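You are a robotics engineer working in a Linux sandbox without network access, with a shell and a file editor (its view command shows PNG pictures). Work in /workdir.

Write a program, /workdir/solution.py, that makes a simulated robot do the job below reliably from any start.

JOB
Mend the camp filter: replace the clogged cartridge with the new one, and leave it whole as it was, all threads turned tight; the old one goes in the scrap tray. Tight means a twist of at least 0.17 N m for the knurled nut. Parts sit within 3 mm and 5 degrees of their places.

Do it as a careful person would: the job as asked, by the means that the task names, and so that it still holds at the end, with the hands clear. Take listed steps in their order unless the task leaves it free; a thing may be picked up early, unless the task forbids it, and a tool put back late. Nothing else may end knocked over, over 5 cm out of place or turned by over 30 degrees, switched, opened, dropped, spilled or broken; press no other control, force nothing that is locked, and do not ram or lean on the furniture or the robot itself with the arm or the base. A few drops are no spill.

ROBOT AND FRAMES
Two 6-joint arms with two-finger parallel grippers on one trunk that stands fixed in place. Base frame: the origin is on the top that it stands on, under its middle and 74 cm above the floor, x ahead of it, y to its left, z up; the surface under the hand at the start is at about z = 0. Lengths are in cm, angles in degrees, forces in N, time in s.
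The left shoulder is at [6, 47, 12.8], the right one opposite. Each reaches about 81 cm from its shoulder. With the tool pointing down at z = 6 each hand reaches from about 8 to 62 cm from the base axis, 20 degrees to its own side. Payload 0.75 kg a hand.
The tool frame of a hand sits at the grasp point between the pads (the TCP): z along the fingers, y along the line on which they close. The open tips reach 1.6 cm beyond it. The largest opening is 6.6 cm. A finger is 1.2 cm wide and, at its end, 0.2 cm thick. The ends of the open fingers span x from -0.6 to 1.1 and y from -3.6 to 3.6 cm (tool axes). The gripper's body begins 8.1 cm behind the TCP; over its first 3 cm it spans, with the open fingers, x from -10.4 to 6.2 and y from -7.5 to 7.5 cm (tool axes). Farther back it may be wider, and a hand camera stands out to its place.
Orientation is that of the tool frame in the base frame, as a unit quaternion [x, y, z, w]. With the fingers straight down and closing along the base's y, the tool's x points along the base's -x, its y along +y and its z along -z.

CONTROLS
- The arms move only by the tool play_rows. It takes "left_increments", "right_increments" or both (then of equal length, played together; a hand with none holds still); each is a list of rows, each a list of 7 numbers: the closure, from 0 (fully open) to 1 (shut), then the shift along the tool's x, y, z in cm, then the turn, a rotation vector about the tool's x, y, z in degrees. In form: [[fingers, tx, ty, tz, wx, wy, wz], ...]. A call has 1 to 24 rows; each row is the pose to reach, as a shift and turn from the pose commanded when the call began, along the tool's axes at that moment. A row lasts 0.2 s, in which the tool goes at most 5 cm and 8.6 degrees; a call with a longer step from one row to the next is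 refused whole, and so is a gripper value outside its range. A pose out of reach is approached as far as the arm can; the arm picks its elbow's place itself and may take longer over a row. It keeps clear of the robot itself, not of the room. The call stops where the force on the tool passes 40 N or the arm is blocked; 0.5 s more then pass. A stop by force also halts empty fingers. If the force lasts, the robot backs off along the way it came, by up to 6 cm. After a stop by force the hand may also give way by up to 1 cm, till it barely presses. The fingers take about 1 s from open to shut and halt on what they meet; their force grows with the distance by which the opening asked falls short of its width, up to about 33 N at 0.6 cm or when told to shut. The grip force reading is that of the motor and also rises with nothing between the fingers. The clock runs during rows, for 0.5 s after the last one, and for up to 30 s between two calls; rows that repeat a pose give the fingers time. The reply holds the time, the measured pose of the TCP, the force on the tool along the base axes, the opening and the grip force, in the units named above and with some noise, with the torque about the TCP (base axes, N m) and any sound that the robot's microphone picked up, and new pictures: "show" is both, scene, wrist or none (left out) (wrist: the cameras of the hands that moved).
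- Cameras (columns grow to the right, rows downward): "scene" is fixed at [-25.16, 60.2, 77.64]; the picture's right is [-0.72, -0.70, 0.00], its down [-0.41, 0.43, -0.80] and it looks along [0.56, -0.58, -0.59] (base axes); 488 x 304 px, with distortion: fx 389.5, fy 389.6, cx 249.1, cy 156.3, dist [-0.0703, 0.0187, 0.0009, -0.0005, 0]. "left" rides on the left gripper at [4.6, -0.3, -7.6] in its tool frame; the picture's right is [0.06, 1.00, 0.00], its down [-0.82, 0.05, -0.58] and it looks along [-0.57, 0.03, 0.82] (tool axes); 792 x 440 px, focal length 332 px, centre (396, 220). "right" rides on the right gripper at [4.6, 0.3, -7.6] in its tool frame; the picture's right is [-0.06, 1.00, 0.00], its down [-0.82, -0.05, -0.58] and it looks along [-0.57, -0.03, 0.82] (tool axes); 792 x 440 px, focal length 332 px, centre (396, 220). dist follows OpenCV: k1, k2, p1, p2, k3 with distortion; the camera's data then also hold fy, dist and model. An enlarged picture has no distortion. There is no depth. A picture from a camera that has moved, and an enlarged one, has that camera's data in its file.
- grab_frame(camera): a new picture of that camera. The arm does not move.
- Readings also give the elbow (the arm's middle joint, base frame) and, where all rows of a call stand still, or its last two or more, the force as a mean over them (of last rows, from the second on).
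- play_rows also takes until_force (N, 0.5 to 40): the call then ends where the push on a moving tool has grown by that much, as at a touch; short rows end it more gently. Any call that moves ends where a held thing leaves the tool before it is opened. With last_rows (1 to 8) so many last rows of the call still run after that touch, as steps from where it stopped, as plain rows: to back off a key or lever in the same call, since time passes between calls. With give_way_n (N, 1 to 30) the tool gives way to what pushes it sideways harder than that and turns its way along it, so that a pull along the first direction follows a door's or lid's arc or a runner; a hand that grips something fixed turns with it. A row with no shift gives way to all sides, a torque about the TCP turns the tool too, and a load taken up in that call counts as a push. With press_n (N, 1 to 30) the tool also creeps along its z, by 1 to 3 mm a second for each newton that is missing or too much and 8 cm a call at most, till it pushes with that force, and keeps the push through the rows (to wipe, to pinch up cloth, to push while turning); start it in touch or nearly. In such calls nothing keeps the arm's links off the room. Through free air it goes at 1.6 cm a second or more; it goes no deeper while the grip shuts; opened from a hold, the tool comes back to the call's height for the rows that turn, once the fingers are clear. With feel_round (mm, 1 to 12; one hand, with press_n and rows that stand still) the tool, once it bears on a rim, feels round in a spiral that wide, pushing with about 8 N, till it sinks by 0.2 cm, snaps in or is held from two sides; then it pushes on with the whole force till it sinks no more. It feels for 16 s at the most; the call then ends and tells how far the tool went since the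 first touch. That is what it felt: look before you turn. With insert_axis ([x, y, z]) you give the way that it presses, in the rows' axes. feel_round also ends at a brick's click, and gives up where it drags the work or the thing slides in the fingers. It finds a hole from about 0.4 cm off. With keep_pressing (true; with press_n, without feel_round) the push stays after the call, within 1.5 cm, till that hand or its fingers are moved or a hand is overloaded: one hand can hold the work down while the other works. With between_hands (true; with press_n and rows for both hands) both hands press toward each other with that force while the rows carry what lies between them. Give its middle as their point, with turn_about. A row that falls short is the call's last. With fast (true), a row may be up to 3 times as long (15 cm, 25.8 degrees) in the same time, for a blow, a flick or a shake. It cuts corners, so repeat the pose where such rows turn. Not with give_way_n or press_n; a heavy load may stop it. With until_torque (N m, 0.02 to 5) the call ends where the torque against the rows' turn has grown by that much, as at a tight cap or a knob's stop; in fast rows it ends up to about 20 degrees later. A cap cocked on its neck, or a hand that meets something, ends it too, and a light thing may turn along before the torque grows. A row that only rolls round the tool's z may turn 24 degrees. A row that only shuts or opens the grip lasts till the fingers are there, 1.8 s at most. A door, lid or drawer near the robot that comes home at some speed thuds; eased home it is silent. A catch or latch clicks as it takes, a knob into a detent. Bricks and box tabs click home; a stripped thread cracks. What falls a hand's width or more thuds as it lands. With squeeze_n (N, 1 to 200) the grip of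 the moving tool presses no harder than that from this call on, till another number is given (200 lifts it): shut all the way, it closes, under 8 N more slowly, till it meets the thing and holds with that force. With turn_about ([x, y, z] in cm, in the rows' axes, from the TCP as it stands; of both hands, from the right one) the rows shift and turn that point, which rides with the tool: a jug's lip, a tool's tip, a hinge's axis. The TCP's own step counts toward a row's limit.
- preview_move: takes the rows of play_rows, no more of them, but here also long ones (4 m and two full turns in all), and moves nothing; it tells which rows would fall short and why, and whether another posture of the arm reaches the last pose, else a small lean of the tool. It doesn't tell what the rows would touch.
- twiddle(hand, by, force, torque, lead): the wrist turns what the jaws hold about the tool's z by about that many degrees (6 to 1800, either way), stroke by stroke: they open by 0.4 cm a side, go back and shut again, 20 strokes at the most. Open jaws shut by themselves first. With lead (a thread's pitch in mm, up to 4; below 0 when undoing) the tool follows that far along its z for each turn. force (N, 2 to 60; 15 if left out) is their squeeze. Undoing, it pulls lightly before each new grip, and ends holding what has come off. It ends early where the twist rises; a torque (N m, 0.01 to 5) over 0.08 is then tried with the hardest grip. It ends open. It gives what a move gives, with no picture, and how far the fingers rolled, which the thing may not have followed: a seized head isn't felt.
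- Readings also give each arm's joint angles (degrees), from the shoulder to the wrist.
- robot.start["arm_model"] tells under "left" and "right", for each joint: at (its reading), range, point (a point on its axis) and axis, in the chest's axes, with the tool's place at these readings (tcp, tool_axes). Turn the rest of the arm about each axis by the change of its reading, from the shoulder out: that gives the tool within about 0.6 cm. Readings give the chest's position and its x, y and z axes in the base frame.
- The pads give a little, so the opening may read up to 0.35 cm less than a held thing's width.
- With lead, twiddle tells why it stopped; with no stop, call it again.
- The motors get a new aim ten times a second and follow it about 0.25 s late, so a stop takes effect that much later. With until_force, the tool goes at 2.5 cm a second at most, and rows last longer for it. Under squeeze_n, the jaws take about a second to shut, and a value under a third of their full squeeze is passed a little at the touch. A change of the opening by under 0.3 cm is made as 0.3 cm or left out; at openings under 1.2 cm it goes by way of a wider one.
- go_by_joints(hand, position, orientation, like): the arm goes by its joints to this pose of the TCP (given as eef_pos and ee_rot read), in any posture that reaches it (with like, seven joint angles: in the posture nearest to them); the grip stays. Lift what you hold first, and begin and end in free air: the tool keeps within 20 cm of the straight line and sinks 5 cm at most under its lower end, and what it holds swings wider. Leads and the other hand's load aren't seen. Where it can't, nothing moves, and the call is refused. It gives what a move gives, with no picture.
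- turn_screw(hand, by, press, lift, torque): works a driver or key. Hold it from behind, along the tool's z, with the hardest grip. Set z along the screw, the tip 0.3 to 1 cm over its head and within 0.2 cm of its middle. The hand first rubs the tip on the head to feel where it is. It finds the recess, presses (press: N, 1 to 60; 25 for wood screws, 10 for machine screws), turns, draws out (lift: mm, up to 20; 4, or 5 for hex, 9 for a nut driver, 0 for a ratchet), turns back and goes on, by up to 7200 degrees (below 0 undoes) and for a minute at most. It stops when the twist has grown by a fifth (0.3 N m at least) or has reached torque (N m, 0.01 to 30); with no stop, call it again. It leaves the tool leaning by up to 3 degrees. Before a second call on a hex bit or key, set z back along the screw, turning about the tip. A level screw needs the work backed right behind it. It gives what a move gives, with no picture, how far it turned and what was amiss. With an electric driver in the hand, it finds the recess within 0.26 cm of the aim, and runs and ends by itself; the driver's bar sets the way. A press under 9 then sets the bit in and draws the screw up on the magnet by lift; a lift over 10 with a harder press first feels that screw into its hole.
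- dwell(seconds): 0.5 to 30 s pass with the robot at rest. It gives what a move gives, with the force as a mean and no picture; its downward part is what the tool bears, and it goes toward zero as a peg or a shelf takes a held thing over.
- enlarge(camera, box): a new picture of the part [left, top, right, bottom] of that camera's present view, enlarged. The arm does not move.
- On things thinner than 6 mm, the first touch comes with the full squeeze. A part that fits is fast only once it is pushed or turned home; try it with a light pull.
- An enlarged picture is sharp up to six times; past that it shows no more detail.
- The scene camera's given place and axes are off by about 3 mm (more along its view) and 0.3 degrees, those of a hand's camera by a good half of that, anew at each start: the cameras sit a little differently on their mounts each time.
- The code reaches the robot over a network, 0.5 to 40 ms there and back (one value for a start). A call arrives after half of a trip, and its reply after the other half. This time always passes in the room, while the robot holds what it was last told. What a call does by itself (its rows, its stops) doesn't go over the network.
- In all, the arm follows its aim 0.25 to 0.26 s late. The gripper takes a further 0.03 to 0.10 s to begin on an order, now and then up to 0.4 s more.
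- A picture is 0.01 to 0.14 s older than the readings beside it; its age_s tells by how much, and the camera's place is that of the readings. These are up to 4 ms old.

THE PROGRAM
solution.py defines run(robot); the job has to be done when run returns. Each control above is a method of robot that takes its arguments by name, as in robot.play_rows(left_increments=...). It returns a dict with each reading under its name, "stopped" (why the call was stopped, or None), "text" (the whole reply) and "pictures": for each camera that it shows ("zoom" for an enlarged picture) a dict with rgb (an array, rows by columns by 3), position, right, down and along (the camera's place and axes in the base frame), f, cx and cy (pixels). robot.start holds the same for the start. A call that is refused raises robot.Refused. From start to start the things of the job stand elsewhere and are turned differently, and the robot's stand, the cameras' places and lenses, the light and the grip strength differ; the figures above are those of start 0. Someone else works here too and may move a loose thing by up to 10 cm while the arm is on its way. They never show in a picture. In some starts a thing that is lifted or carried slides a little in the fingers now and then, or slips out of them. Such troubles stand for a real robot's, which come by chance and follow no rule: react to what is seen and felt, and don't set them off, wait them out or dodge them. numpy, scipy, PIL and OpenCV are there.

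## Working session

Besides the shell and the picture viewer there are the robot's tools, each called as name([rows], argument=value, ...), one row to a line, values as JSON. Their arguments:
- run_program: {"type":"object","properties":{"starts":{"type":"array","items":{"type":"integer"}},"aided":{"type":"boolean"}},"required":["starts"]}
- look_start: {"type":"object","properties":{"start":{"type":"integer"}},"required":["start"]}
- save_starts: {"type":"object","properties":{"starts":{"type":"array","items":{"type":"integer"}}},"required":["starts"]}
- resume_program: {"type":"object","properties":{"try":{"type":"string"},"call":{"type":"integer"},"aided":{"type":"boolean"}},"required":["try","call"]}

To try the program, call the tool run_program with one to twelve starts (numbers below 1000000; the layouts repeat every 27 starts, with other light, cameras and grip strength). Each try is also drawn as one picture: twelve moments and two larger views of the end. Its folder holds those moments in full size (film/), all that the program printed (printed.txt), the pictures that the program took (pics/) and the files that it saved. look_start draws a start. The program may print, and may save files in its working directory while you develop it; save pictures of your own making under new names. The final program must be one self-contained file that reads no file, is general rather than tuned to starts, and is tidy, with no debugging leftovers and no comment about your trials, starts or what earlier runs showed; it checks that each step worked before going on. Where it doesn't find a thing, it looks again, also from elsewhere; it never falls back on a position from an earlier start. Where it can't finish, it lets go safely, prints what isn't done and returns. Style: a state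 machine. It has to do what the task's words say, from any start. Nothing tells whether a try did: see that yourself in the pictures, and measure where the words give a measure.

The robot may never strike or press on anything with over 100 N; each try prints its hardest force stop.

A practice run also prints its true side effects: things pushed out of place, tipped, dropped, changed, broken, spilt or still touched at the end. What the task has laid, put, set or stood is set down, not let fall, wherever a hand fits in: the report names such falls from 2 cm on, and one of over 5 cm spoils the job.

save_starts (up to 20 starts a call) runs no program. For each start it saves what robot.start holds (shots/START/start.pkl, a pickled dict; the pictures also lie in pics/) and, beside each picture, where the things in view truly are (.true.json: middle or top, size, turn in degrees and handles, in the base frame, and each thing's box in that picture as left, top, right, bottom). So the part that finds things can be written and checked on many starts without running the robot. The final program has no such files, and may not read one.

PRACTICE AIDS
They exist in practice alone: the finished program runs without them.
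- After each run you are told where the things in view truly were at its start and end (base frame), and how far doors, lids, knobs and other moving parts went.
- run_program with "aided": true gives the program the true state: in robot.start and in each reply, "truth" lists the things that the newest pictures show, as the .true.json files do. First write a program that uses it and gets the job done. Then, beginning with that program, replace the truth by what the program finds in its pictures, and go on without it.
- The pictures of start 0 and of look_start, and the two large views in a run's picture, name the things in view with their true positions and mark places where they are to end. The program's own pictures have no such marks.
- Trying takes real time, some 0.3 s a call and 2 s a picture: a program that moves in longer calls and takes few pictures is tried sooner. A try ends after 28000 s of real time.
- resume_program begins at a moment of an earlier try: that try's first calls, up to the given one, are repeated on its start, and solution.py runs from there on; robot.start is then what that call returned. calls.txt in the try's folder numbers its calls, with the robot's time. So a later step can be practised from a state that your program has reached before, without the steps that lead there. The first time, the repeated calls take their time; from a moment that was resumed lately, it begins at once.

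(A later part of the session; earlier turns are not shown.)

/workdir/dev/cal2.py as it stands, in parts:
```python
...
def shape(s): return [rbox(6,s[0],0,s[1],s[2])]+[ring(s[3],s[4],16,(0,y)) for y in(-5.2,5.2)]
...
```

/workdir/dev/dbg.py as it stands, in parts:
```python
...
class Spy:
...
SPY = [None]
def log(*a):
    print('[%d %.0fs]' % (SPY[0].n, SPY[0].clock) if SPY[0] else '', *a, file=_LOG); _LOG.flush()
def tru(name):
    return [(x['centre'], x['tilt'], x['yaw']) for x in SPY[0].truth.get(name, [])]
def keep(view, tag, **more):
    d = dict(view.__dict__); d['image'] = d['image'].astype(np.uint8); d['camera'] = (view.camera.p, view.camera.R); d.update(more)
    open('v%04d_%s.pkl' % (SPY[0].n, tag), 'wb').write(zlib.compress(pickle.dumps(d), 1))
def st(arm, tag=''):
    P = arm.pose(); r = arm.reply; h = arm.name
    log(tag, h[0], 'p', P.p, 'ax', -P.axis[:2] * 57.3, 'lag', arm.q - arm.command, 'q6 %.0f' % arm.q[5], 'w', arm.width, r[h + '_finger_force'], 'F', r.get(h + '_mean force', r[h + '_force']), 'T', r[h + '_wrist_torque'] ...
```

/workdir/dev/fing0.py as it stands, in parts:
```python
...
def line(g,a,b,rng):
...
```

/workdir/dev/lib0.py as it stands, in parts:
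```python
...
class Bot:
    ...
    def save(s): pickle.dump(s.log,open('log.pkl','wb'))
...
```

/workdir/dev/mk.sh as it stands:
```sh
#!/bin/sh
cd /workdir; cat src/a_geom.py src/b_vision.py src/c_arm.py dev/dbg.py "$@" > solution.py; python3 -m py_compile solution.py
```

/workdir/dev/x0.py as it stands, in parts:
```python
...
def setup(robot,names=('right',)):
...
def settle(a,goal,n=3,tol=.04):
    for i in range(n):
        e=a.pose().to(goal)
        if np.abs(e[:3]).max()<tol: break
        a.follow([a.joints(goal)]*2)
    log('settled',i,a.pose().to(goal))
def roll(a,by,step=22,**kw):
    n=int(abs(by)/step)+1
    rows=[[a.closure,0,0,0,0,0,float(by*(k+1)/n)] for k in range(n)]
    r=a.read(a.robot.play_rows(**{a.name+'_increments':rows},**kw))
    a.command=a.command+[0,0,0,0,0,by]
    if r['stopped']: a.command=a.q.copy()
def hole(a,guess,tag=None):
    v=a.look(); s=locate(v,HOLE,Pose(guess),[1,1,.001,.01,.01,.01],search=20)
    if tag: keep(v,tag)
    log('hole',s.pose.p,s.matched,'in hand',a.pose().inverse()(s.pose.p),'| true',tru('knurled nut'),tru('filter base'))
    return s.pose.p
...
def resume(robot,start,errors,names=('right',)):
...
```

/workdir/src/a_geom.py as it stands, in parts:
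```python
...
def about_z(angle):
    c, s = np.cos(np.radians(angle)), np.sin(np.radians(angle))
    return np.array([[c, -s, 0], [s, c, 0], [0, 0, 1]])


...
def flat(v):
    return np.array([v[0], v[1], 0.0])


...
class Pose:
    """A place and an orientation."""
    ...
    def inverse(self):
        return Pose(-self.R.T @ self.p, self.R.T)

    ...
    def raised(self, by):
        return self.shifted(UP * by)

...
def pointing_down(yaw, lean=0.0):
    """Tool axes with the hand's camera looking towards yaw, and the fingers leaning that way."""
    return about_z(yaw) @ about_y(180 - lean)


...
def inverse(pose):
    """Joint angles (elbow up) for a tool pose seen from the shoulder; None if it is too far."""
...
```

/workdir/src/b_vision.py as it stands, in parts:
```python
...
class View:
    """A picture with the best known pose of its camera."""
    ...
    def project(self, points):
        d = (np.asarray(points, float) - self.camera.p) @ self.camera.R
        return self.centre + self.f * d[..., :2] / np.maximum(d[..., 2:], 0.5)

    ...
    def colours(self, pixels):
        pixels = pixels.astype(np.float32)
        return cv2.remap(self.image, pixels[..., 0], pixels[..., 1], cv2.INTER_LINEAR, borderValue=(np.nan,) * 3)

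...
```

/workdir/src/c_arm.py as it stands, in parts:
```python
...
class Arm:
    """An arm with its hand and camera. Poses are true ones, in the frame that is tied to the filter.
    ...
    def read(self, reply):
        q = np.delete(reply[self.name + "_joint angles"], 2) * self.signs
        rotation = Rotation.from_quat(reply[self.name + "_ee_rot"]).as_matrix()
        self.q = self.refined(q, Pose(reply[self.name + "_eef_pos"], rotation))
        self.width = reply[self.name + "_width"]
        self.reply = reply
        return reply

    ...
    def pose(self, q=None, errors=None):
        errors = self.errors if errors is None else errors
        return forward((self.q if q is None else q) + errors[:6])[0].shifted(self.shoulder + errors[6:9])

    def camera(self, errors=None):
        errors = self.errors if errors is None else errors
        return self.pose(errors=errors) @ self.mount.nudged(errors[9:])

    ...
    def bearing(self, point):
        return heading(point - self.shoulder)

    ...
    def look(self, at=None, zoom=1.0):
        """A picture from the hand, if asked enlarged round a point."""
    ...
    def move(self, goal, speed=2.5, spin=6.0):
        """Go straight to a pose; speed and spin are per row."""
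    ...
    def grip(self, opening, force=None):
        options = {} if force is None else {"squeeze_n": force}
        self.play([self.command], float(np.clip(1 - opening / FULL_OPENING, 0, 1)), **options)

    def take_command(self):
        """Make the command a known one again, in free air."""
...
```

```bash
cd /workdir && cat > dev/e8.py <<'EOF'
def run(robot):
    robot,arms=resume(robot,8,{'right':[-0.76,0.71,-1.19,-0.73,2.57,0.62,0.1,0.06,0.02,-0.18,0.11,0.05,0.1,0.31,0.17]}); a=arms['right']
    a.closure=1.0; a.take_command(); st(a)
    def T(tag): a.look(); log('   ',tag,tru('knurled nut')[-1],tru('filter base'))
    a.move(a.pose().raised(-.25),speed=.1); a.grip(3.6)
    H=np.array([32,-15.9,20.22]); R=pointing_down(a.bearing(H))@about_z(-150)
    Hs=[]
    for k in range(4):
        Hs.append(hole(a,H)); roll(a,90)if k<3 else roll(a,-270)
    bias=a.pose().R.T@(Hs[0]-np.mean(Hs,0)); log('bias',bias)
    for k in range(9):
        H=hole(a,H)-a.pose().R@bias; G=Pose(H+[0,0,.3],R); settle(a,G)
        a.grip(0,20); st(a,'gripped')
        if k<6: roll(a,300); st(a,'turned'); T('t'); H=H-[0,0,.083]; a.grip(3.6); roll(a,-300)
        else:
            for j in range(20):
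                roll(a,15,8); st(a,'  r')
                if a.command[5]-a.q[5]>.9: T('t')
            T('end'); H=H-[0,0,.04]
            a.grip(3.6); roll(a,-300)
EOF
dev/mk.sh dev/x0.py dev/e8.py
```

```text
(no output)
```

resume_program(try="010_start8", call=155, aided=true)

```text
start 8: the program ran to its end; ended at 355 s after 153 calls; force stops 0; side effects: none; picture: runs/013_start8/film.png
truly, at the start (base frame, cm): new cartridge middle [31.0, -28.6, 4.3], turned -55.0 degrees; carbon block middle [32.0, -10.0, 13.2], turned -90.0 degrees; strainer disc middle [32.0, -10.0, 14.5], turned -90.0 degrees; filter dome middle [32.0, -10.0, 10.0], turned -90.0 degrees; yoke bar middle [32.0, -10.0, 17.5], turned -90.0 degrees; knurled nut middle [32.0, -4.8, 18.8], turned -90.0 degrees; knurled nut middle [32.0, -15.2, 18.8], turned -90.0 degrees; clogged cartridge middle [32.0, -10.0, 8.1], turned -90.0 degrees; scrap top [33.0, 17.0, 0.4], turned -90.0 degrees; filter base middle [32.0, -10.0, 9.4], turned -90.0 degrees; filter leaflet middle [53.9, 24.2, 13.3], turned -96.0 degrees; scrap tray middle [33.0, 17.0, 1.3], turned -90.0 degrees
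truly, at the end (base frame, cm): new cartridge middle [31.0, -28.6, 4.3], turned -55.0 degrees; carbon block middle [34.5, -11.5, 13.2], turned -75.0 degrees; strainer disc middle [34.5, -11.5, 14.5], turned -71.0 degrees; filter dome middle [34.4, -11.4, 10.0], turned -77.0 degrees; yoke bar middle [34.4, -11.4, 17.5], turned -77.0 degrees; knurled nut middle [33.2, -6.4, 18.8], turned -77.0 degrees; knurled nut middle [35.6, -16.5, 18.8], turned -79.0 degrees; clogged cartridge middle [34.4, -11.4, 8.1], turned -75.0 degrees; scrap top [33.0, 17.0, 0.4], turned -90.0 degrees; filter base middle [34.4, -11.4, 9.4], turned -77.0 degrees; scrap tray middle [33.0, 17.0, 1.3], turned -90.0 degrees; filter leaflet middle [53.9, 24.2, 13.3], turned -96.0 degrees
```

```bash
cd /workdir && grep -v settled runs/013_start8/log.txt | sed -e 's/ax \[[^]]*\]//' -e 's/| true.*-90.0)\], //' -e 's/ F \[[^]]*\]//' | cut -c1-170
```

```text
[1 189s]  r p [ 31.93 -15.9   21.13]  lag [0.01 1.12 0.38 0.   0.   0.  ] q6 -151 w 2.31 19.2 T [0.02, -0.02, 0.03]
[4 191s] hole [ 31.96 -15.98  20.22] 26 in hand [ 0.09 -0.08  0.75] | true [([32.9, -5.5, 18.8], 0, -95.0), ([32.0, -15.8, 19.4], 0, -21.0)] [([32.4, -10.6, 9.4], 0, -95.
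[6 193s] hole [ 31.93 -15.84  20.22] 27 in hand [-0.09 -0.12  0.72] | true [([32.9, -5.5, 18.8], 0, -95.0), ([32.0, -15.8, 19.4], 0, -21.0)] [([32.4, -10.6, 9.4], 0, -95.
[8 194s] hole [ 32.07 -15.83  20.22] 35 in hand [-0.17  0.03  0.68] | true [([32.9, -5.5, 18.8], 0, -95.0), ([32.0, -15.8, 19.4], 0, -21.0)] [([32.4, -10.6, 9.4], 0, -95.
[10 196s] hole [ 32.09 -15.98  20.22] 34 in hand [0.01 0.17 0.68] | true [([32.9, -5.5, 18.8], 0, -95.0), ([32.0, -15.8, 19.4], 0, -21.0)] [([32.4, -10.6, 9.4], 0, -95.0)
[11 199s] bias [-0.07  0.05 -0.  ]
[12 199s] hole [ 31.97 -15.99  20.22] 21 in hand [ 0.13 -0.04  0.65] | true [([32.9, -5.5, 18.8], 0, -95.0), ([32.0, -15.8, 19.4], 0, -21.0)] [([32.4, -10.6, 9.4], 0, -95
[16 203s] gripped r p [ 31.98 -15.95  20.76]  lag [ 0.01  0.71  0.46  0.   -0.14  0.11] q6 -150 w 2.31 18.7 T [-0.24, 0.0, 0.01]
[17 207s] turned r p [ 32.03 -15.99  20.71]  lag [-0.    0.77  0.47 -0.15 -0.12 -0.87] q6 149 w 2.31 18.8 T [0.0, -0.26, 0.0]
[18 207s]     t ([32.0, -15.9, 19.4], 0, 40.0) [([32.5, -10.7, 9.4], 0, -95.0)]
[21 211s] hole [ 31.96 -16.09  20.14] 34 in hand [ 0.02 -0.04  0.56] | true [([33.0, -5.5, 18.8], 0, -95.0), ([32.0, -15.9, 19.4], 0, 39.0)] [([32.5, -10.7, 9.4], 0, -95.
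[25 216s] gripped r p [ 31.93 -15.96  20.54]  lag [ 0.11  0.95  0.4   0.07 -0.06 -0.01] q6 -151 w 2.14 18.8 T [-0.18, 0.3, 0.01]
[26 219s] turned r p [ 32.08 -16.12  20.44]  lag [-0.11  1.03  0.47 -0.12 -0.05 -1.08] q6 148 w 2.14 18.8 T [0.06, -0.29, 0.07]
[27 219s]     t ([32.0, -15.9, 19.3], 0, 102.0) [([32.5, -10.8, 9.4], 0, -96.0)]
[30 223s] hole [ 31.95 -16.14  20.05] 24 in hand [ 0.02 -0.02  0.44] | true [([33.1, -5.6, 18.8], 0, -96.0), ([32.0, -15.9, 19.3], 0, 102.0)] [([32.5, -10.8, 9.4], 0, -96
[33 226s] gripped r p [ 31.99 -16.03  20.38]  lag [ 0.06  1.04  0.43 -0.02 -0.16  0.04] q6 -151 w 2.29 18.6 T [-0.31, 0.14, -0.01]
[34 230s] turned r p [ 32.07 -16.13  20.3 ]  lag [-0.11  1.14  0.45 -0.01 -0.07 -0.78] q6 148 w 2.29 19.0 T [0.0, -0.11, 0.06]
[35 230s]     t ([32.0, -16.0, 19.2], 0, 162.0) [([32.6, -10.8, 9.4], 0, -96.0)]
[38 234s] hole [ 31.98 -16.18  19.97] 33 in hand [ 0.02 -0.09  0.31] | true [([33.2, -5.7, 18.8], 0, -96.0), ([32.0, -16.0, 19.2], 0, 162.0)] [([32.6, -10.8, 9.4], 0, -96
[42 238s] gripped r p [ 32.01 -16.08  20.28]  lag [ 0.04  1.11  0.36  0.01 -0.    0.01] q6 -151 w 2.29 18.4 T [0.07, 0.24, -0.01]
[43 242s] turned r p [ 32.08 -16.14  20.2 ]  lag [-0.12  1.14  0.47  0.08 -0.11 -0.78] q6 148 w 2.29 18.5 T [0.34, -0.27, 0.04]
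[44 242s]     t ([32.0, -16.0, 19.1], 0, -137.0) [([32.6, -10.8, 9.4], 0, -96.0)]
[47 246s] hole [ 31.94 -16.18  19.89] 33 in hand [-0.02 -0.1   0.36] | true [([33.2, -5.7, 18.8], 0, -96.0), ([32.0, -16.0, 19.1], 0, -137.0)] [([32.6, -10.8, 9.4], 0, -9
[51 250s] gripped r p [ 31.98 -16.09  20.14]  lag [-0.02  1.13  0.44  0.09 -0.1  -0.15] q6 -151 w 2.14 17.9 T [-0.22, -0.01, -0.03]
[52 254s] turned r p [ 32.   -16.24  20.05]  lag [-0.07  1.18  0.54 -0.11  0.11 -0.82] q6 148 w 2.14 19.0 T [0.31, -0.17, 0.06]
[53 254s]     t ([31.9, -16.1, 19.0], 0, -76.0) [([32.6, -10.9, 9.4], 0, -97.0)]
[56 258s] hole [ 31.88 -16.27  19.8 ] 32 in hand [-0.01 -0.05  0.27] | true [([33.2, -5.8, 18.8], 0, -97.0), ([31.9, -16.1, 19.0], 0, -77.0)] [([32.6, -10.9, 9.4], 0, -97
[60 262s] gripped r p [ 31.95 -16.16  20.1 ]  lag [ 0.08  1.24  0.2  -0.13  0.13  0.07] q6 -151 w 2.29 20.0 T [-0.19, 0.05, 0.01]
[61 265s] turned r p [ 32.02 -16.22  20.03]  lag [-0.01  1.27  0.29 -0.22  0.02 -0.84] q6 148 w 2.29 18.6 T [-0.02, 0.1, 0.05]
[62 265s]     t ([31.9, -16.1, 19.0], 0, -16.0) [([32.6, -10.9, 9.4], 0, -97.0)]
[65 270s] hole [ 31.9  -16.28  19.72] 35 in hand [ 0.06 -0.07  0.28] | true [([33.2, -5.8, 18.8], 0, -97.0), ([31.9, -16.1, 19.0], 0, -16.0)] [([32.6, -10.9, 9.4], 0, -97
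[67 272s] gripped r p [ 31.97 -16.17  20.05]  lag [0.03 1.24 0.15 0.   0.18 0.12] q6 -151 w 2.29 18.8 T [-0.21, 0.09, -0.03]
[68 273s]   r r p [ 31.96 -16.15  20.06]  lag [ 0.06  1.18  0.21 -0.02  0.07 -0.67] q6 -136 w 2.29 19.5 T [-0.34, 0.15, 0.06]
[69 274s]   r r p [ 31.96 -16.13  20.04]  lag [ 0.09  1.22  0.18 -0.04  0.06 -0.3 ] q6 -121 w 2.29 19.4 T [-0.23, 0.19, 0.03]
[70 275s]   r r p [ 31.96 -16.11  20.04]  lag [ 0.09  1.23  0.16 -0.01  0.05 -0.18] q6 -106 w 2.29 19.0 T [-0.15, 0.29, 0.04]
[71 276s]   r r p [ 31.96 -16.1   20.04]  lag [ 0.08  1.21  0.19  0.02 -0.03 -0.75] q6 -92 w 2.29 19.2 T [-0.21, 0.01, 0.07]
[72 277s]   r r p [ 31.98 -16.08  20.03]  lag [ 0.09  1.24  0.17 -0.   -0.06 -0.16] q6 -76 w 2.29 18.6 T [0.06, 0.17, 0.04]
[73 278s]   r r p [ 31.99 -16.08  20.03]  lag [ 0.08  1.26  0.15  0.   -0.06 -0.38] q6 -61 w 2.29 18.8 T [-0.18, 0.32, 0.07]
[74 279s]   r r p [ 32.01 -16.07  20.03]  lag [ 0.08  1.24  0.17 -0.02 -0.14 -0.58] q6 -46 w 2.29 18.8 T [-0.06, 0.28, 0.07]
[75 280s]   r r p [ 32.02 -16.07  20.02]  lag [ 0.05  1.26  0.17  0.01 -0.16 -0.4 ] q6 -31 w 2.29 19.1 T [-0.04, 0.15, 0.03]
[76 281s]   r r p [ 32.04 -16.08  20.02]  lag [ 0.03  1.26  0.16 -0.   -0.17 -0.76] q6 -17 w 2.29 18.9 T [-0.19, 0.01, 0.08]
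[77 282s]   r r p [ 32.06 -16.08  20.02]  lag [ 0.02  1.24  0.19 -0.03 -0.24 -0.28] q6 -1 w 2.29 18.6 T [-0.14, 0.14, 0.06]
[78 283s]   r r p [ 32.06 -16.1   20.01]  lag [ 0.01  1.22  0.24 -0.05 -0.27 -0.51] q6 14 w 2.29 19.2 T [-0.26, 0.1, 0.04]
[79 284s]   r r p [ 32.07 -16.11  20.01]  lag [ 0.01  1.21  0.25 -0.1  -0.26 -0.37] q6 29 w 2.29 18.8 T [0.07, -0.08, 0.04]
[80 284s]   r r p [ 32.09 -16.13  20.01]  lag [-0.01  1.21  0.25 -0.11 -0.27 -0.48] q6 44 w 2.27 19.1 T [0.01, -0.22, 0.03]
[81 285s]   r r p [ 32.09 -16.14  20.01]  lag [-0.03  1.2   0.27 -0.11 -0.25 -0.68] q6 59 w 2.27 19.0 T [-0.1, -0.07, 0.04]
[82 286s]   r r p [ 32.08 -16.17  20.01]  lag [-0.04  1.21  0.26 -0.12 -0.18 -0.5 ] q6 74 w 2.27 18.8 T [0.03, -0.22, 0.07]
[83 287s]   r r p [ 32.08 -16.18  20.  ]  lag [-0.06  1.21  0.27 -0.1  -0.16 -0.65] q6 89 w 2.27 19.1 T [0.08, -0.15, 0.05]
[84 288s]   r r p [ 32.07 -16.21  20.01]  lag [-0.06  1.17  0.3  -0.11 -0.12 -0.49] q6 104 w 2.27 19.4 T [-0.28, 0.14, 0.05]
[85 289s]   r r p [ 32.05 -16.22  20.  ]  lag [-0.07  1.15  0.35 -0.08 -0.13 -0.61] q6 119 w 2.27 18.4 T [0.08, -0.28, 0.04]
[86 290s]   r r p [ 32.04 -16.22  20.  ]  lag [-0.1   1.14  0.36 -0.01 -0.14 -0.77] q6 133 w 2.27 18.5 T [0.19, -0.37, 0.06]
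[87 291s]   r r p [ 32.02 -16.22  19.99]  lag [-0.08  1.17  0.35 -0.01 -0.05 -0.57] q6 149 w 2.27 18.7 T [-0.02, 0.06, 0.03]
[88 291s]     end ([31.9, -16.1, 18.9], 0, 46.0) [([32.6, -10.9, 9.4], 0, -97.0)]
[91 296s] hole [ 31.89 -16.3   19.68] 24 in hand [-0.04 -0.08  0.31] | true [([33.2, -5.8, 18.8], 0, -97.0), ([31.9, -16.1, 18.9], 0, 45.0)] [([32.6, -10.9, 9.4], 0, -97.
[95 300s] gripped r p [ 32.01 -16.16  19.99]  lag [ 0.01  1.13  0.32 -0.05 -0.24  0.  ] q6 -151 w 2.14 19.1 T [-0.01, -0.19, -0.01]
[96 301s]   r r p [ 32.01 -16.16  19.99]  lag [-0.    1.13  0.32 -0.02 -0.24 -0.69] q6 -136 w 2.14 19.1 T [-0.41, 0.18, 0.09]
[97 302s]   r r p [ 32.01 -16.16  19.98]  lag [ 0.01  1.14  0.33 -0.04 -0.25 -0.4 ] q6 -121 w 2.14 19.6 T [0.2, -0.03, 0.04]
[98 303s]   r r p [ 32.02 -16.15  19.97]  lag [ 0.    1.17  0.3  -0.02 -0.24 -0.38] q6 -106 w 2.14 19.1 T [0.16, 0.0, 0.04]
[99 304s]   r r p [ 32.01 -16.14  19.97]  lag [ 0.01  1.17  0.3  -0.03 -0.23 -0.43] q6 -91 w 2.14 19.1 T [0.12, 0.18, 0.08]
[100 305s]   r r p [ 32.01 -16.12  19.96]  lag [ 0.04  1.19  0.28 -0.04 -0.26 -0.61] q6 -76 w 2.14 19.2 T [-0.01, 0.24, 0.1]
[101 306s]   r r p [ 32.01 -16.13  19.96]  lag [ 0.03  1.2   0.28 -0.02 -0.24 -0.58] q6 -61 w 2.14 19.7 T [0.11, 0.27, 0.15]
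[102 306s]   r r p [ 32.03 -16.12  19.97]  lag [ 0.06  1.19  0.28 -0.11 -0.28 -1.2 ] q6 -47 w 2.14 19.3 T [-0.25, 0.02, 0.23]
[103 306s]     t ([31.9, -16.1, 18.8], 0, -58.0) [([32.6, -10.9, 9.4], 0, -97.0)]
[104 308s]   r r p [ 32.03 -16.14  19.96]  lag [ 0.03  1.2   0.28 -0.08 -0.26 -1.77] q6 -33 w 2.16 19.4 T [0.28, -0.12, 0.41]
[105 308s]     t ([31.9, -16.1, 18.8], 0, -72.0) [([32.6, -10.9, 9.4], 0, -97.0)]
[106 309s]   r r p [ 31.96 -16.32  19.96]  lag [ 0.02  1.19  0.29 -0.25  0.26 -1.4 ] q6 -17 w 2.25 19.6 T [-0.4, 0.09, 0.34]
[107 309s]     t ([31.9, -16.1, 18.8], 0, -76.0) [([32.6, -10.9, 9.4], 0, -97.0)]
[108 310s]   r r p [ 31.81 -16.52  19.98]  lag [-0.01  1.14  0.32 -0.23  0.92 -1.47] q6 -2 w 2.18 16.6 T [0.09, 0.01, 0.29]
[109 310s]     t ([32.0, -16.1, 18.8], 0, -76.0) [([32.6, -11.0, 9.4], 0, -97.0)]
[110 311s]   r r p [ 31.72 -16.62  20.01]  lag [-0.01  1.06  0.38 -0.23  1.22 -1.67] q6 13 w 2.1 16.8 T [-0.21, 0.25, 0.31]
[111 311s]     t ([32.2, -16.2, 18.9], 0, -76.0) [([32.7, -11.0, 9.4], 0, -96.0)]
[112 312s]   r r p [ 31.54 -16.42  20.02]  lag [ 0.17  1.04  0.39  0.19  1.11 -2.15] q6 27 w 2.06 19.5 T [0.19, 0.15, 0.52]
[113 312s]     t ([32.1, -16.1, 18.9], 0, -88.0) [([32.7, -10.9, 9.4], 0, -97.0)]
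[114 313s]   r r p [ 31.36 -16.22  20.  ]  lag [ 0.41  1.04  0.43  0.46  0.94 -1.44] q6 43 w 2.02 17.9 T [0.32, 0.07, 0.31]
[115 313s]     t ([32.1, -16.1, 18.9], 0, -97.0) [([32.7, -10.9, 9.4], 0, -97.0)]
[116 314s]   r r p [ 31.21 -15.98  20.01]  lag [ 0.59  1.    0.45  0.89  0.65 -0.66] q6 59 w 1.66 18.5 T [-0.3, 0.11, 0.19]
[117 316s]   r r p [ 31.11 -15.59  20.02]  lag [ 0.91  1.03  0.4   1.18  0.02 -0.17] q6 74 w 1.3 19.6 T [-0.13, -0.09, 0.09]
[118 317s]   r r p [ 30.93 -15.39  20.03]  lag [ 1.2   1.01  0.43  1.36 -0.15 -0.4 ] q6 89 w 0.86 18.5 T [0.4, 0.02, 0.08]
[119 319s]   ROBOT: play_rows stopped in row 2 (right hand): the held thing left the tool; the commanded pose is now the measured one ['stopped in row 2 (right hand): the
[119 319s]   r r p [ 30.66 -15.22  20.08]  lag [0. 0. 0. 0. 0. 0.] q6 104 w 0.0 25.7 T [0.04, 0.06, -0.06]
[120 320s]   r r p [ 30.71 -15.19  20.09]  lag [ 0.01 -0.03  0.02 -0.09 -0.17 -0.5 ] q6 118 w 0.0 25.6 T [-0.2, 0.25, 0.05]
[121 321s]   r r p [ 30.78 -15.02  20.09]  lag [ 0.09  0.   -0.03 -0.09 -0.64 -0.79] q6 133 w 0.0 25.7 T [-0.32, 0.12, 0.1]
[122 322s]   r r p [ 30.78 -14.95  20.1 ]  lag [ 0.1   0.01 -0.05  0.01 -0.76 -0.81] q6 148 w 0.0 26.0 T [-0.24, 0.13, 0.11]
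[123 322s]     end ([31.7, -16.6, 18.8], 0, -92.0) [([31.8, -11.4, 9.4], 0, -91.0)]
[126 326s] hole [ 31.94 -16.23  19.63] 0 in hand [0.82 1.08 0.7 ] | true [([32.8, -6.4, 18.8], 0, -81.0), ([34.5, -16.6, 18.8], 0, -82.0)] [([33.7, -11.5, 9.4], 0, -81.0)
[130 331s] gripped r p [ 32.53 -17.01  20.55]  lag [-0.82  0.23  0.38 -1.11  0.51  0.3 ] q6 -150 w 0.0 25.5 T [0.12, -0.06, -0.12]
[131 332s]   r r p [ 32.28 -16.4   20.57]  lag [-0.32  0.22  0.36 -0.43 -0.33 -0.4 ] q6 -136 w 0.0 25.1 T [-0.25, 0.15, 0.07]
[132 333s]   r r p [ 32.2  -16.37  20.59]  lag [-0.23  0.21  0.34 -0.4  -0.24 -0.47] q6 -121 w 0.0 24.6 T [-0.28, 0.13, 0.01]
[133 334s]   r r p [ 32.25 -16.33  20.6 ]  lag [-0.2   0.19  0.34 -0.49 -0.43 -0.3 ] q6 -106 w 0.0 25.1 T [-0.26, 0.21, 0.03]
[134 335s]   r r p [ 32.22 -16.35  20.61]  lag [-0.21  0.17  0.36 -0.42 -0.36 -0.58] q6 -91 w 0.0 25.2 T [0.13, -0.16, 0.02]
[135 336s]   r r p [ 32.22 -16.34  20.62]  lag [-0.18  0.17  0.34 -0.48 -0.38 -0.31] q6 -76 w 0.0 25.1 T [-0.13, 0.12, 0.01]
[136 337s]   r r p [ 32.2  -16.36  20.62]  lag [-0.18  0.16  0.33 -0.47 -0.26 -0.59] q6 -61 w 0.0 24.6 T [0.19, -0.27, 0.01]
[137 338s]   r r p [ 32.17 -16.34  20.65]  lag [-0.17  0.15  0.3  -0.4  -0.22 -0.29] q6 -46 w 0.0 24.7 T [0.07, -0.13, 0.04]
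[138 339s]   r r p [ 32.18 -16.33  20.65]  lag [-0.17  0.17  0.28 -0.39 -0.26 -0.6 ] q6 -31 w 0.0 24.7 T [-0.25, 0.17, 0.02]
[139 340s]   r r p [ 32.16 -16.34  20.66]  lag [-0.15  0.17  0.26 -0.41 -0.16 -0.41] q6 -16 w 0.0 24.8 T [-0.1, 0.01, 0.0]
[140 341s]   r r p [ 32.17 -16.34  20.68]  lag [-0.17  0.15  0.25 -0.39 -0.18 -0.37] q6 -1 w 0.0 24.7 T [-0.09, 0.04, 0.01]
[141 342s]   r r p [ 32.14 -16.36  20.73]  lag [-0.14  0.16  0.14 -0.44  0.03 -0.36] q6 14 w 0.0 24.4 T [-0.23, 0.08, 0.01]
[142 342s]   r r p [ 32.15 -16.34  20.73]  lag [-0.12  0.14  0.15 -0.46 -0.04 -0.42] q6 29 w 0.0 25.1 T [-0.19, 0.27, 0.05]
[143 344s]   r r p [ 32.2  -16.29  20.72]  lag [-0.12  0.15  0.16 -0.45 -0.26 -0.48] q6 44 w 0.0 24.7 T [-0.25, 0.2, 0.02]
[144 344s]   r r p [ 32.18 -16.28  20.73]  lag [-0.11  0.14  0.16 -0.41 -0.26 -0.36] q6 59 w 0.0 24.9 T [0.12, -0.12, 0.02]
[145 345s]   r r p [ 32.16 -16.25  20.74]  lag [-0.12  0.14  0.15 -0.31 -0.24 -0.49] q6 74 w 0.0 24.6 T [0.07, -0.14, 0.03]
[146 346s]   r r p [ 32.15 -16.24  20.74]  lag [-0.12  0.13  0.16 -0.27 -0.27 -0.71] q6 89 w 0.0 24.6 T [0.02, -0.08, 0.03]
[147 347s]   r r p [ 32.14 -16.25  20.74]  lag [-0.13  0.13  0.15 -0.26 -0.22 -0.62] q6 104 w 0.0 25.1 T [0.08, -0.02, 0.03]
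[148 348s]   r r p [ 32.15 -16.25  20.76]  lag [-0.14  0.11  0.14 -0.24 -0.23 -0.68] q6 119 w 0.0 24.8 T [0.02, -0.13, 0.0]
[149 349s]   r r p [ 32.16 -16.26  20.77]  lag [-0.1   0.1   0.13 -0.35 -0.24 -0.4 ] q6 134 w 0.0 25.0 T [0.07, -0.12, 0.03]
[150 350s]   r r p [ 32.15 -16.24  20.79]  lag [-0.13  0.12  0.08 -0.24 -0.21 -0.47] q6 149 w 0.0 24.7 T [0.12, -0.19, 0.05]
[151 350s]     end ([34.6, -16.6, 18.8], 0, -82.0) [([33.8, -11.5, 9.4], 0, -80.0)]
```

```bash
cd /workdir && cat > dev/e9.py <<'EOF'
def run(robot):
    robot=SPY[0]=Spy(robot)
    r=Arm(robot,'right'); l=Arm(robot,'left')
    r.errors[:6]=[-0.9,0.8,-1.19,-0.73,2.57,0.62]; l.errors[:6]=[-0.86,0.4,-0.6,3.24,1.11,2.39]
    r.take_command(); l.take_command()
    r.move(Pose([22,-22,30],pointing_down(60)))
    l.move(Pose([22,25,36],pointing_down(-60,20)))
    l.move(Pose([18,8,33],pointing_down(-80,55)))
    for op in (6.6,4.2,1.2):
        r.grip(op)
        for yaw in (0,-90,90) if op!=4.2 else (0,-90):
            roll(r,yaw-r.command[5]); P=r.pose()
            v=l.look(P([0,0,-7]),1.5); keep(v,'hand',P=(P.p,P.R),w=r.width)
EOF
dev/mk.sh dev/x0.py dev/e9.py
```

```text
(no output)
```

run_program(starts=[8], aided=true)

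```text
start 8: the program ran to its end; ended at 27 s after 24 calls; force stops 0; side effects: none; picture: runs/014_start8/film.png
truly, at the start (base frame, cm): new cartridge middle [31.0, -28.6, 4.3], turned -55.0 degrees; carbon block middle [32.0, -10.0, 13.2], turned -90.0 degrees; strainer disc middle [32.0, -10.0, 14.5], turned -90.0 degrees; filter dome middle [32.0, -10.0, 10.0], turned -90.0 degrees; yoke bar middle [32.0, -10.0, 17.5], turned -90.0 degrees; knurled nut middle [32.0, -4.8, 18.8], turned -90.0 degrees; knurled nut middle [32.0, -15.2, 18.8], turned -90.0 degrees; clogged cartridge middle [32.0, -10.0, 8.1], turned -90.0 degrees; scrap top [33.0, 17.0, 0.4], turned -90.0 degrees; filter base middle [32.0, -10.0, 9.4], turned -90.0 degrees; filter leaflet middle [53.9, 24.2, 13.3], turned -96.0 degrees; scrap tray middle [33.0, 17.0, 1.3], turned -90.0 degrees
truly, at the end (base frame, cm): new cartridge middle [31.0, -28.6, 4.3], turned -55.0 degrees; seal ring middle [32.0, -10.0, 11.2], turned -90.0 degrees; carbon block middle [32.0, -10.0, 13.2], turned -90.0 degrees; strainer disc middle [32.0, -10.0, 14.5], turned -90.0 degrees; filter dome middle [32.0, -10.0, 10.0], turned -90.0 degrees; yoke bar middle [32.0, -10.0, 17.5], turned -90.0 degrees; knurled nut middle [32.0, -4.8, 18.8], turned -90.0 degrees; knurled nut middle [32.0, -15.2, 18.8], turned -90.0 degrees; clogged cartridge middle [32.0, -10.0, 8.1], turned -90.0 degrees; scrap top [33.0, 17.0, 0.4], turned -90.0 degrees; filter base middle [32.0, -10.0, 9.4], turned -90.0 degrees; scrap tray middle [33.0, 17.0, 1.3], turned -90.0 degrees
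```

```bash
cd /workdir && cat > dev/off.py <<'EOF'
import pickle,zlib,glob,sys,os
import numpy as np
for f in sorted(glob.glob('/workdir/src/[a-b]_*.py')): exec(open(f).read())
np.set_printoptions(precision=2, suppress=True, linewidth=220)
from PIL import Image
def load(f):
    d=pickle.loads(zlib.decompress(open(f,'rb').read())); v=View.__new__(View); v.__dict__.update(d)
    v.image=v.image.astype(np.float32); v.camera=Pose(*d['camera']); return v
def sheet(ims,cols,out='/workdir/pics/m.png'):
    h=max(i.shape[0] for i in ims); w=max(i.shape[1] for i in ims); rows=(len(ims)+cols-1)//cols
    W=np.zeros((h*rows,w*cols,3),np.uint8)
    for k,i in enumerate(ims): W[k//cols*h:k//cols*h+i.shape[0],k%cols*w:k%cols*w+i.shape[1]]=i
    Image.fromarray(W).save(out)
def ortho(v,origin,ex,ey,xr,yr,px=25,gamma=1.0,grid=1):
    xs=np.arange(xr[0],xr[1],1/px); ys=np.arange(yr[1],yr[0],-1/px)
    P=origin+xs[None,:,None]*ex+ys[:,None,None]*ey
    im=np.nan_to_num(v.colours(v.project(P))); im=(255*(im/255)**gamma).astype(np.uint8).copy()
    ov=im.copy()
    for x in np.arange(np.ceil(xr[0]),xr[1],grid):
        c=int(round((x-xr[0])*px)); cv2.line(ov,(c,0),(c,len(ys)),(255,0,0) if x%5==0 else (255,255,0),1)
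    for y in np.arange(np.ceil(yr[0]),yr[1],grid):
        c=int(round((yr[1]-y)*px)); cv2.line(ov,(0,c),(len(xs),c),(255,0,0) if y%5==0 else (255,255,0),1)
    return cv2.addWeighted(im,.7,ov,.3,0)
EOF
cat > dev/t1.py <<'EOF'
exec(open('/workdir/dev/off.py').read())
ims=[]
for f in sorted(glob.glob('/workdir/runs/014_start8/v*hand.pkl')):
    v=load(f); P=Pose(*v.P); c=P.inverse()(v.camera.p); print(c,v.w)
    ex=P.R[:,1] if abs(c[0])>abs(c[1]) else P.R[:,0]
    ims.append(ortho(v,P.p,ex,-P.axis,(-12,12),(-3,18),20,.6))
sheet(ims,4)
EOF
python3 dev/t1.py
```

```text
[-29.44  25.89  -3.28] 6.59
[-26.24 -29.09  -3.2 ] 6.59
[25.72 29.56 -3.19] 6.59
[-29.02  26.29  -3.13] 4.2
[-26.05 -29.27  -3.04] 4.2
[-29.55  25.74  -2.92] 1.2
[-26.26 -29.02  -2.81] 1.2
[25.48 29.72 -2.82] 1.2
```

View /workdir/pics/m.png

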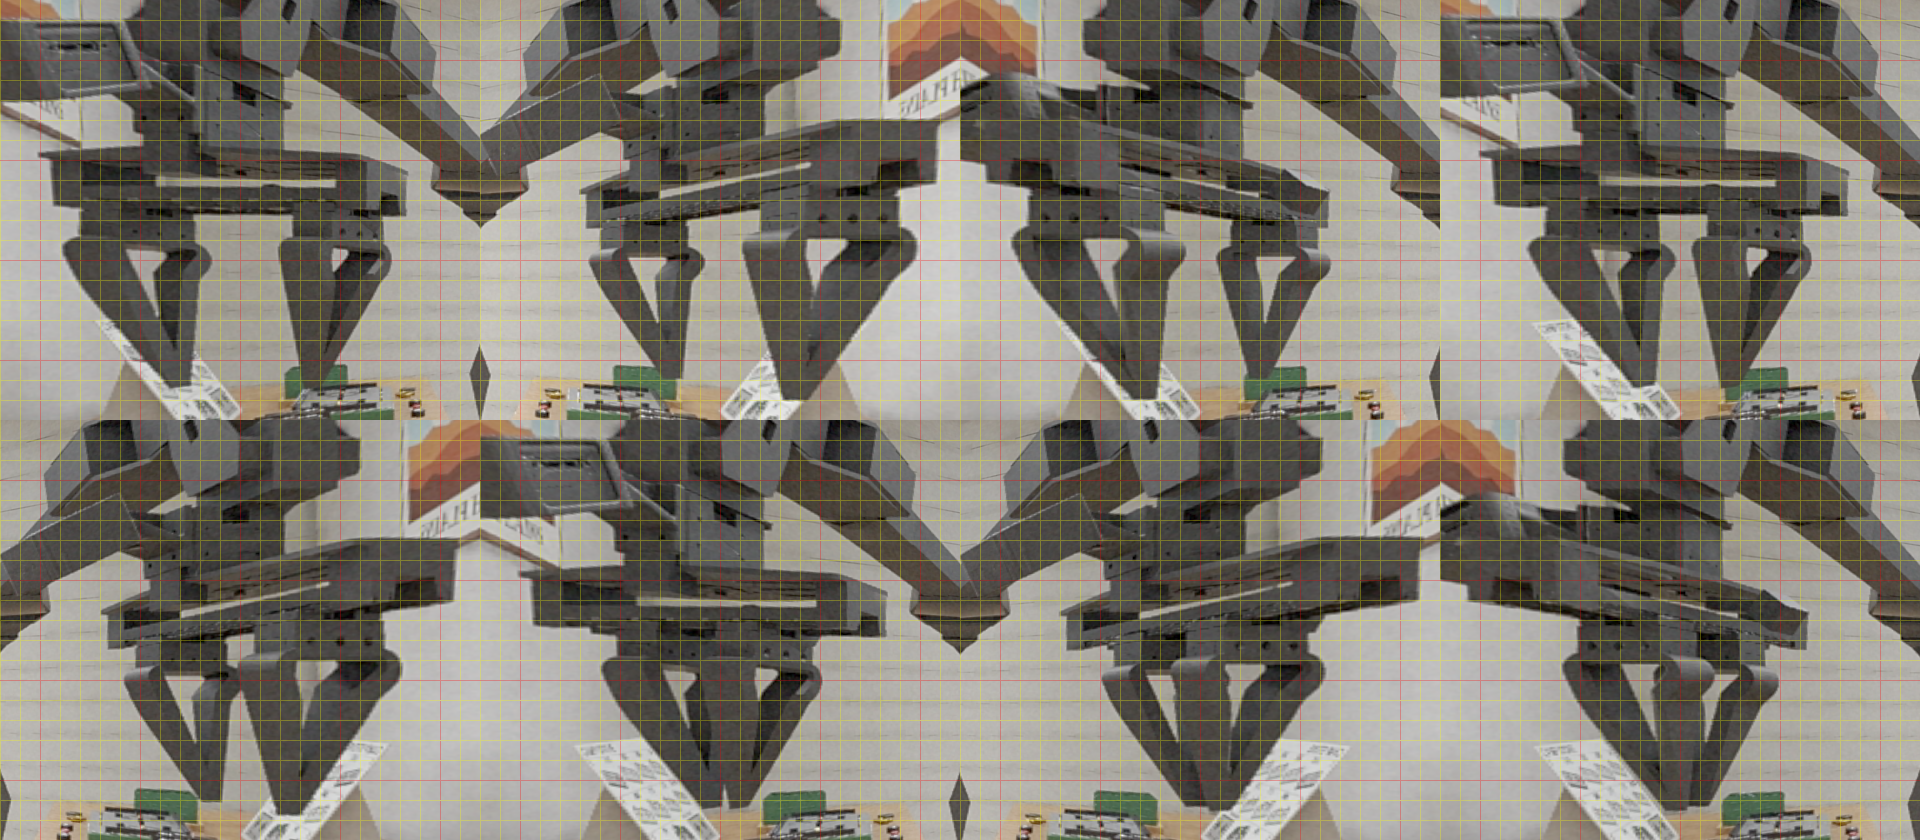

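```bash
cd /workdir && sed -i 's/for yaw in (0,-90,90) if op!=4.2 else (0,-90):/for yaw in (-42,48,138) if op!=4.2 else (-42,-132):/' dev/e9.py && sed -i 's/r.move(Pose(\[22,-22,30\]/r.move(Pose([22,-22,26]/' dev/e9.py && dev/mk.sh dev/x0.py dev/e9.py
```

```text
(no output)
```

run_program(starts=[8], aided=true)

```text
start 8: the program ran to its end; ended at 26 s after 24 calls; force stops 0; side effects: none; picture: runs/015_start8/film.png
truly, at the start (base frame, cm): new cartridge middle [31.0, -28.6, 4.3], turned -55.0 degrees; carbon block middle [32.0, -10.0, 13.2], turned -90.0 degrees; strainer disc middle [32.0, -10.0, 14.5], turned -90.0 degrees; filter dome middle [32.0, -10.0, 10.0], turned -90.0 degrees; yoke bar middle [32.0, -10.0, 17.5], turned -90.0 degrees; knurled nut middle [32.0, -4.8, 18.8], turned -90.0 degrees; knurled nut middle [32.0, -15.2, 18.8], turned -90.0 degrees; clogged cartridge middle [32.0, -10.0, 8.1], turned -90.0 degrees; scrap top [33.0, 17.0, 0.4], turned -90.0 degrees; filter base middle [32.0, -10.0, 9.4], turned -90.0 degrees; filter leaflet middle [53.9, 24.2, 13.3], turned -96.0 degrees; scrap tray middle [33.0, 17.0, 1.3], turned -90.0 degrees
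truly, at the end (base frame, cm): new cartridge middle [31.0, -28.6, 4.3], turned -55.0 degrees; carbon block middle [32.0, -10.0, 13.2], turned -90.0 degrees; strainer disc middle [32.0, -10.0, 14.5], turned -90.0 degrees; filter dome middle [32.0, -10.0, 10.0], turned -90.0 degrees; yoke bar middle [32.0, -10.0, 17.5], turned -90.0 degrees; knurled nut middle [32.0, -4.8, 18.8], turned -90.0 degrees; knurled nut middle [32.0, -15.2, 18.8], turned -90.0 degrees; clogged cartridge middle [32.0, -10.0, 8.1], turned -90.0 degrees; scrap top [33.0, 17.0, 0.4], turned -90.0 degrees; filter base middle [32.0, -10.0, 9.4], turned -90.0 degrees; scrap tray middle [33.0, 17.0, 1.3], turned -90.0 degrees
```

```bash
cd /workdir && sed -i 's/014_start8/015_start8/' dev/t1.py && python3 dev/t1.py
```

```text
[-39.26   0.2   -7.34] 6.59
[-0.64 39.23 -7.22] 6.59
[39.22  0.65 -7.2 ] 6.59
[-39.23   0.03  -7.02] 4.2
[  0.1  -39.22  -6.92] 4.2
[-39.24  -0.58  -6.95] 1.2
[-0.75 39.17 -6.82] 1.2
[39.17  0.61 -6.79] 1.2
```

View /workdir/pics/m.png

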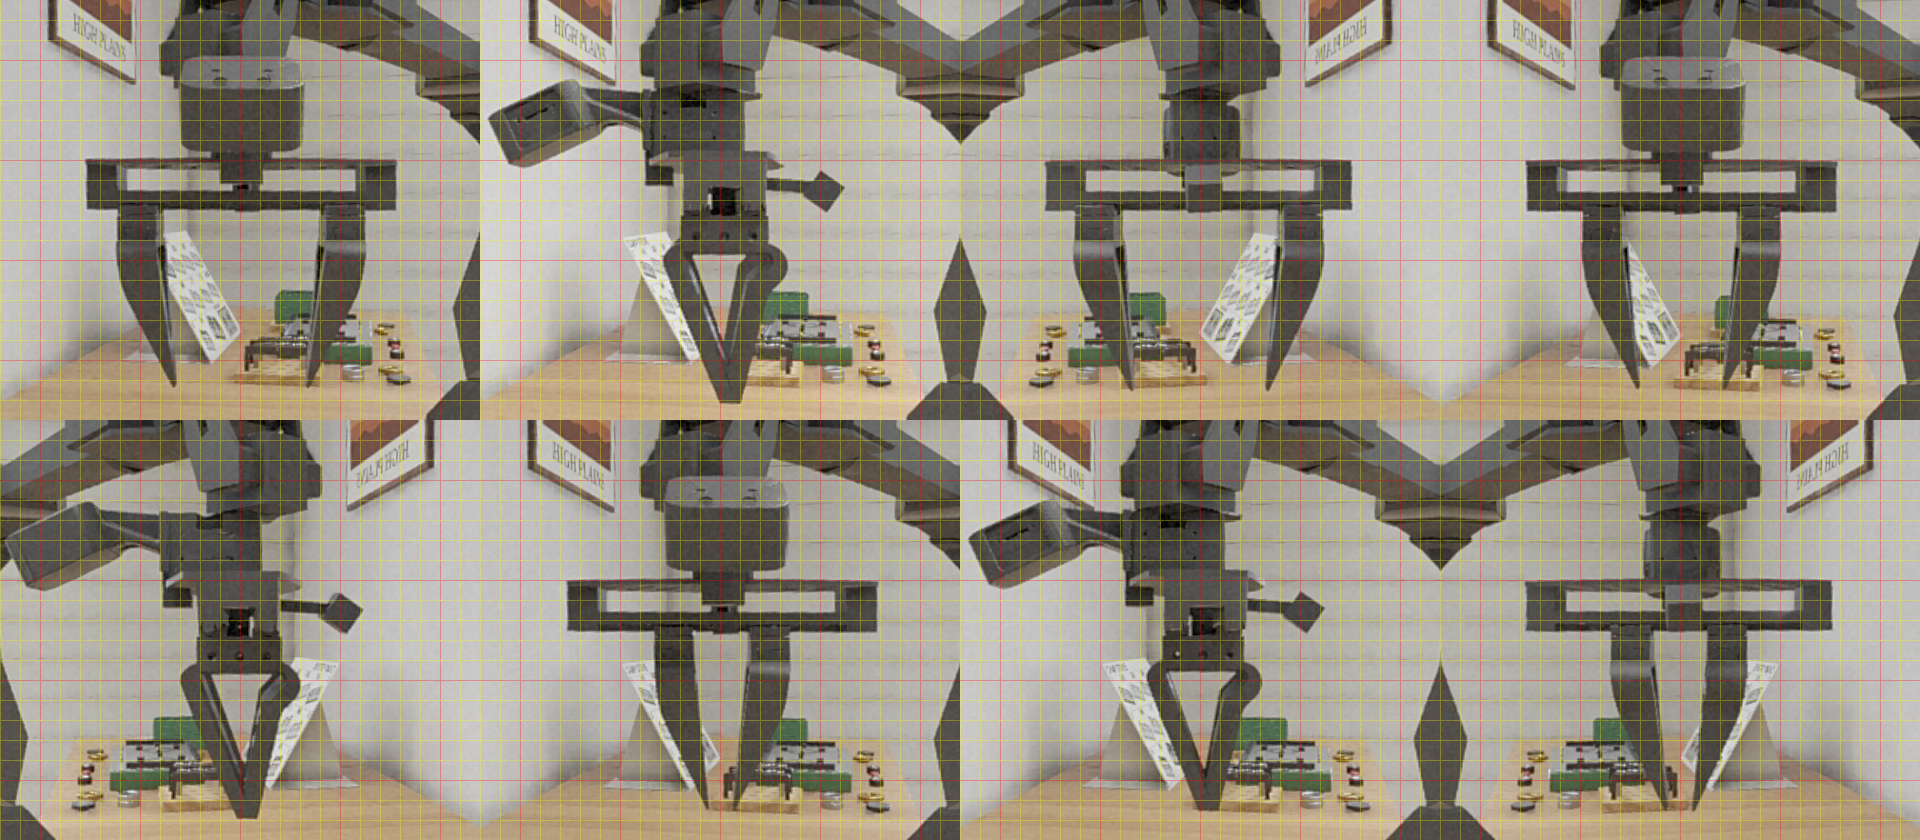

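```bash
cd /workdir && cat > dev/e10.py <<'EOF'
def run(robot):
    robot,C,F,arms=setup(robot); a=arms['right']
    l=Arm(robot,'left'); l.errors[:6]=[-0.86,0.4,-0.6,3.24,1.11,2.39]; l.take_command()
    for side,spot in ((-1,[16,-22,0]),(1,[16,-26,0])):
        a.look(); N=flat(sorted(t[0] for t in [(x[0][1::-1],) for x in tru('knurled nut') if x[0][2]>10])[-1 if side>0 else 0][::-1]); az=a.bearing(N); R=pointing_down(az)
        a.move(Pose(N+[0,0,23],R)); a.grip(3.6); H=N+[0,0,19.62]; Hs=[]
        a.move(Pose(H+[0,0,.4],R),speed=.5); roll(a,-120)
        for k in range(4):
            Hs.append(hole(a,H)); roll(a,90)if k<3 else None
        bias=a.pose().R.T@(Hs[-1]-np.mean(Hs,0)); log('bias',bias); R=R@about_z(150)
        for k in range(9):
            H=hole(a,H)-a.pose().R@bias; settle(a,Pose(H+[0,0,.3],R),2); a.grip(0,20)
            if k==8: roll(a,-150); break
            roll(a,-300); H[2]=min(H[2]+.083,20.22); a.grip(3.6); roll(a,300)
        a.move(a.pose().raised(3),speed=.4); a.move(Pose(np.add(spot,[0,0,23]),pointing_down(60)))
        a.move(Pose(np.add(spot,[0,0,3]),pointing_down(60))); a.move(Pose(np.add(spot,[0,0,1.85]),pointing_down(60)),speed=.3); a.grip(3.6)
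        a.move(a.pose().raised(22)); a.move(Pose(C+[-4,-6,26],pointing_down(60)))
    a.look(); log(a.errors.tolist(),tru('knurled nut'),tru('filter base'))
    a.grip(6.6); a.take_command()
EOF
dev/mk.sh dev/x0.py dev/e10.py
```

```text
(no output)
```

run_program(starts=[8], aided=true)

```text
start 8: the program ran to its end; ended at 255 s after 175 calls; force stops 0; side effects: none; picture: runs/016_start8/film.png
truly, at the start (base frame, cm): new cartridge middle [31.0, -28.6, 4.3], turned -55.0 degrees; carbon block middle [32.0, -10.0, 13.2], turned -90.0 degrees; strainer disc middle [32.0, -10.0, 14.5], turned -90.0 degrees; filter dome middle [32.0, -10.0, 10.0], turned -90.0 degrees; yoke bar middle [32.0, -10.0, 17.5], turned -90.0 degrees; knurled nut middle [32.0, -4.8, 18.8], turned -90.0 degrees; knurled nut middle [32.0, -15.2, 18.8], turned -90.0 degrees; clogged cartridge middle [32.0, -10.0, 8.1], turned -90.0 degrees; scrap top [33.0, 17.0, 0.4], turned -90.0 degrees; filter base middle [32.0, -10.0, 9.4], turned -90.0 degrees; filter leaflet middle [53.9, 24.2, 13.3], turned -96.0 degrees; scrap tray middle [33.0, 17.0, 1.3], turned -90.0 degrees
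truly, at the end (base frame, cm): new cartridge middle [31.0, -28.6, 4.3], turned -55.0 degrees; carbon block middle [31.9, -10.0, 13.2], turned -90.0 degrees; strainer disc middle [31.9, -10.0, 14.5], turned -90.0 degrees; filter dome middle [31.9, -10.0, 10.0], turned -90.0 degrees; yoke bar middle [31.9, -10.0, 17.5], turned -90.0 degrees; knurled nut middle [16.0, -26.2, 0.9], turned -68.0 degrees; knurled nut middle [16.0, -22.2, 0.9], turned -56.0 degrees; clogged cartridge middle [31.9, -10.0, 8.1], turned -90.0 degrees; scrap top [33.0, 17.0, 0.4], turned -90.0 degrees; filter base middle [31.9, -10.0, 9.4], turned -90.0 degrees; filter leaflet middle [53.9, 24.2, 13.3], turned -96.0 degrees; scrap tray middle [33.0, 17.0, 1.3], turned -90.0 degrees
```

```bash
cd /workdir && grep -E "bias|ROBOT" runs/016_start8/log.txt; tail -n 1 runs/016_start8/log.txt; tail -n 1 runs/016_start8/calls.txt
```

```text
[24 26s] bias [-0.07  0.06  0.  ]
[104 144s] bias [ 0.02  0.07 -0.  ]
[173 253s] [-0.9434080140432295, 0.6858423672301616, -1.0262701486830355, -0.7340396048950862, 2.4395436974800826, 0.5965727614049657, 0.0620871804826501, 0.052024703161976334, 0.05671274387493236, -0.18526897098089357, 0.11078871483824515, 0.04798975687337991, 0.10577650909893661, 0.3345191202525473, 0.1737924830200117] [([16.0, -26.2, 0.9], 0, -68.0), ([16.0, -22.2, 0.9], 0, -56.0)] [([31.9, -10.0, 9.4], 0, -90.0)]
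175 254.5 s go_by_joints
```

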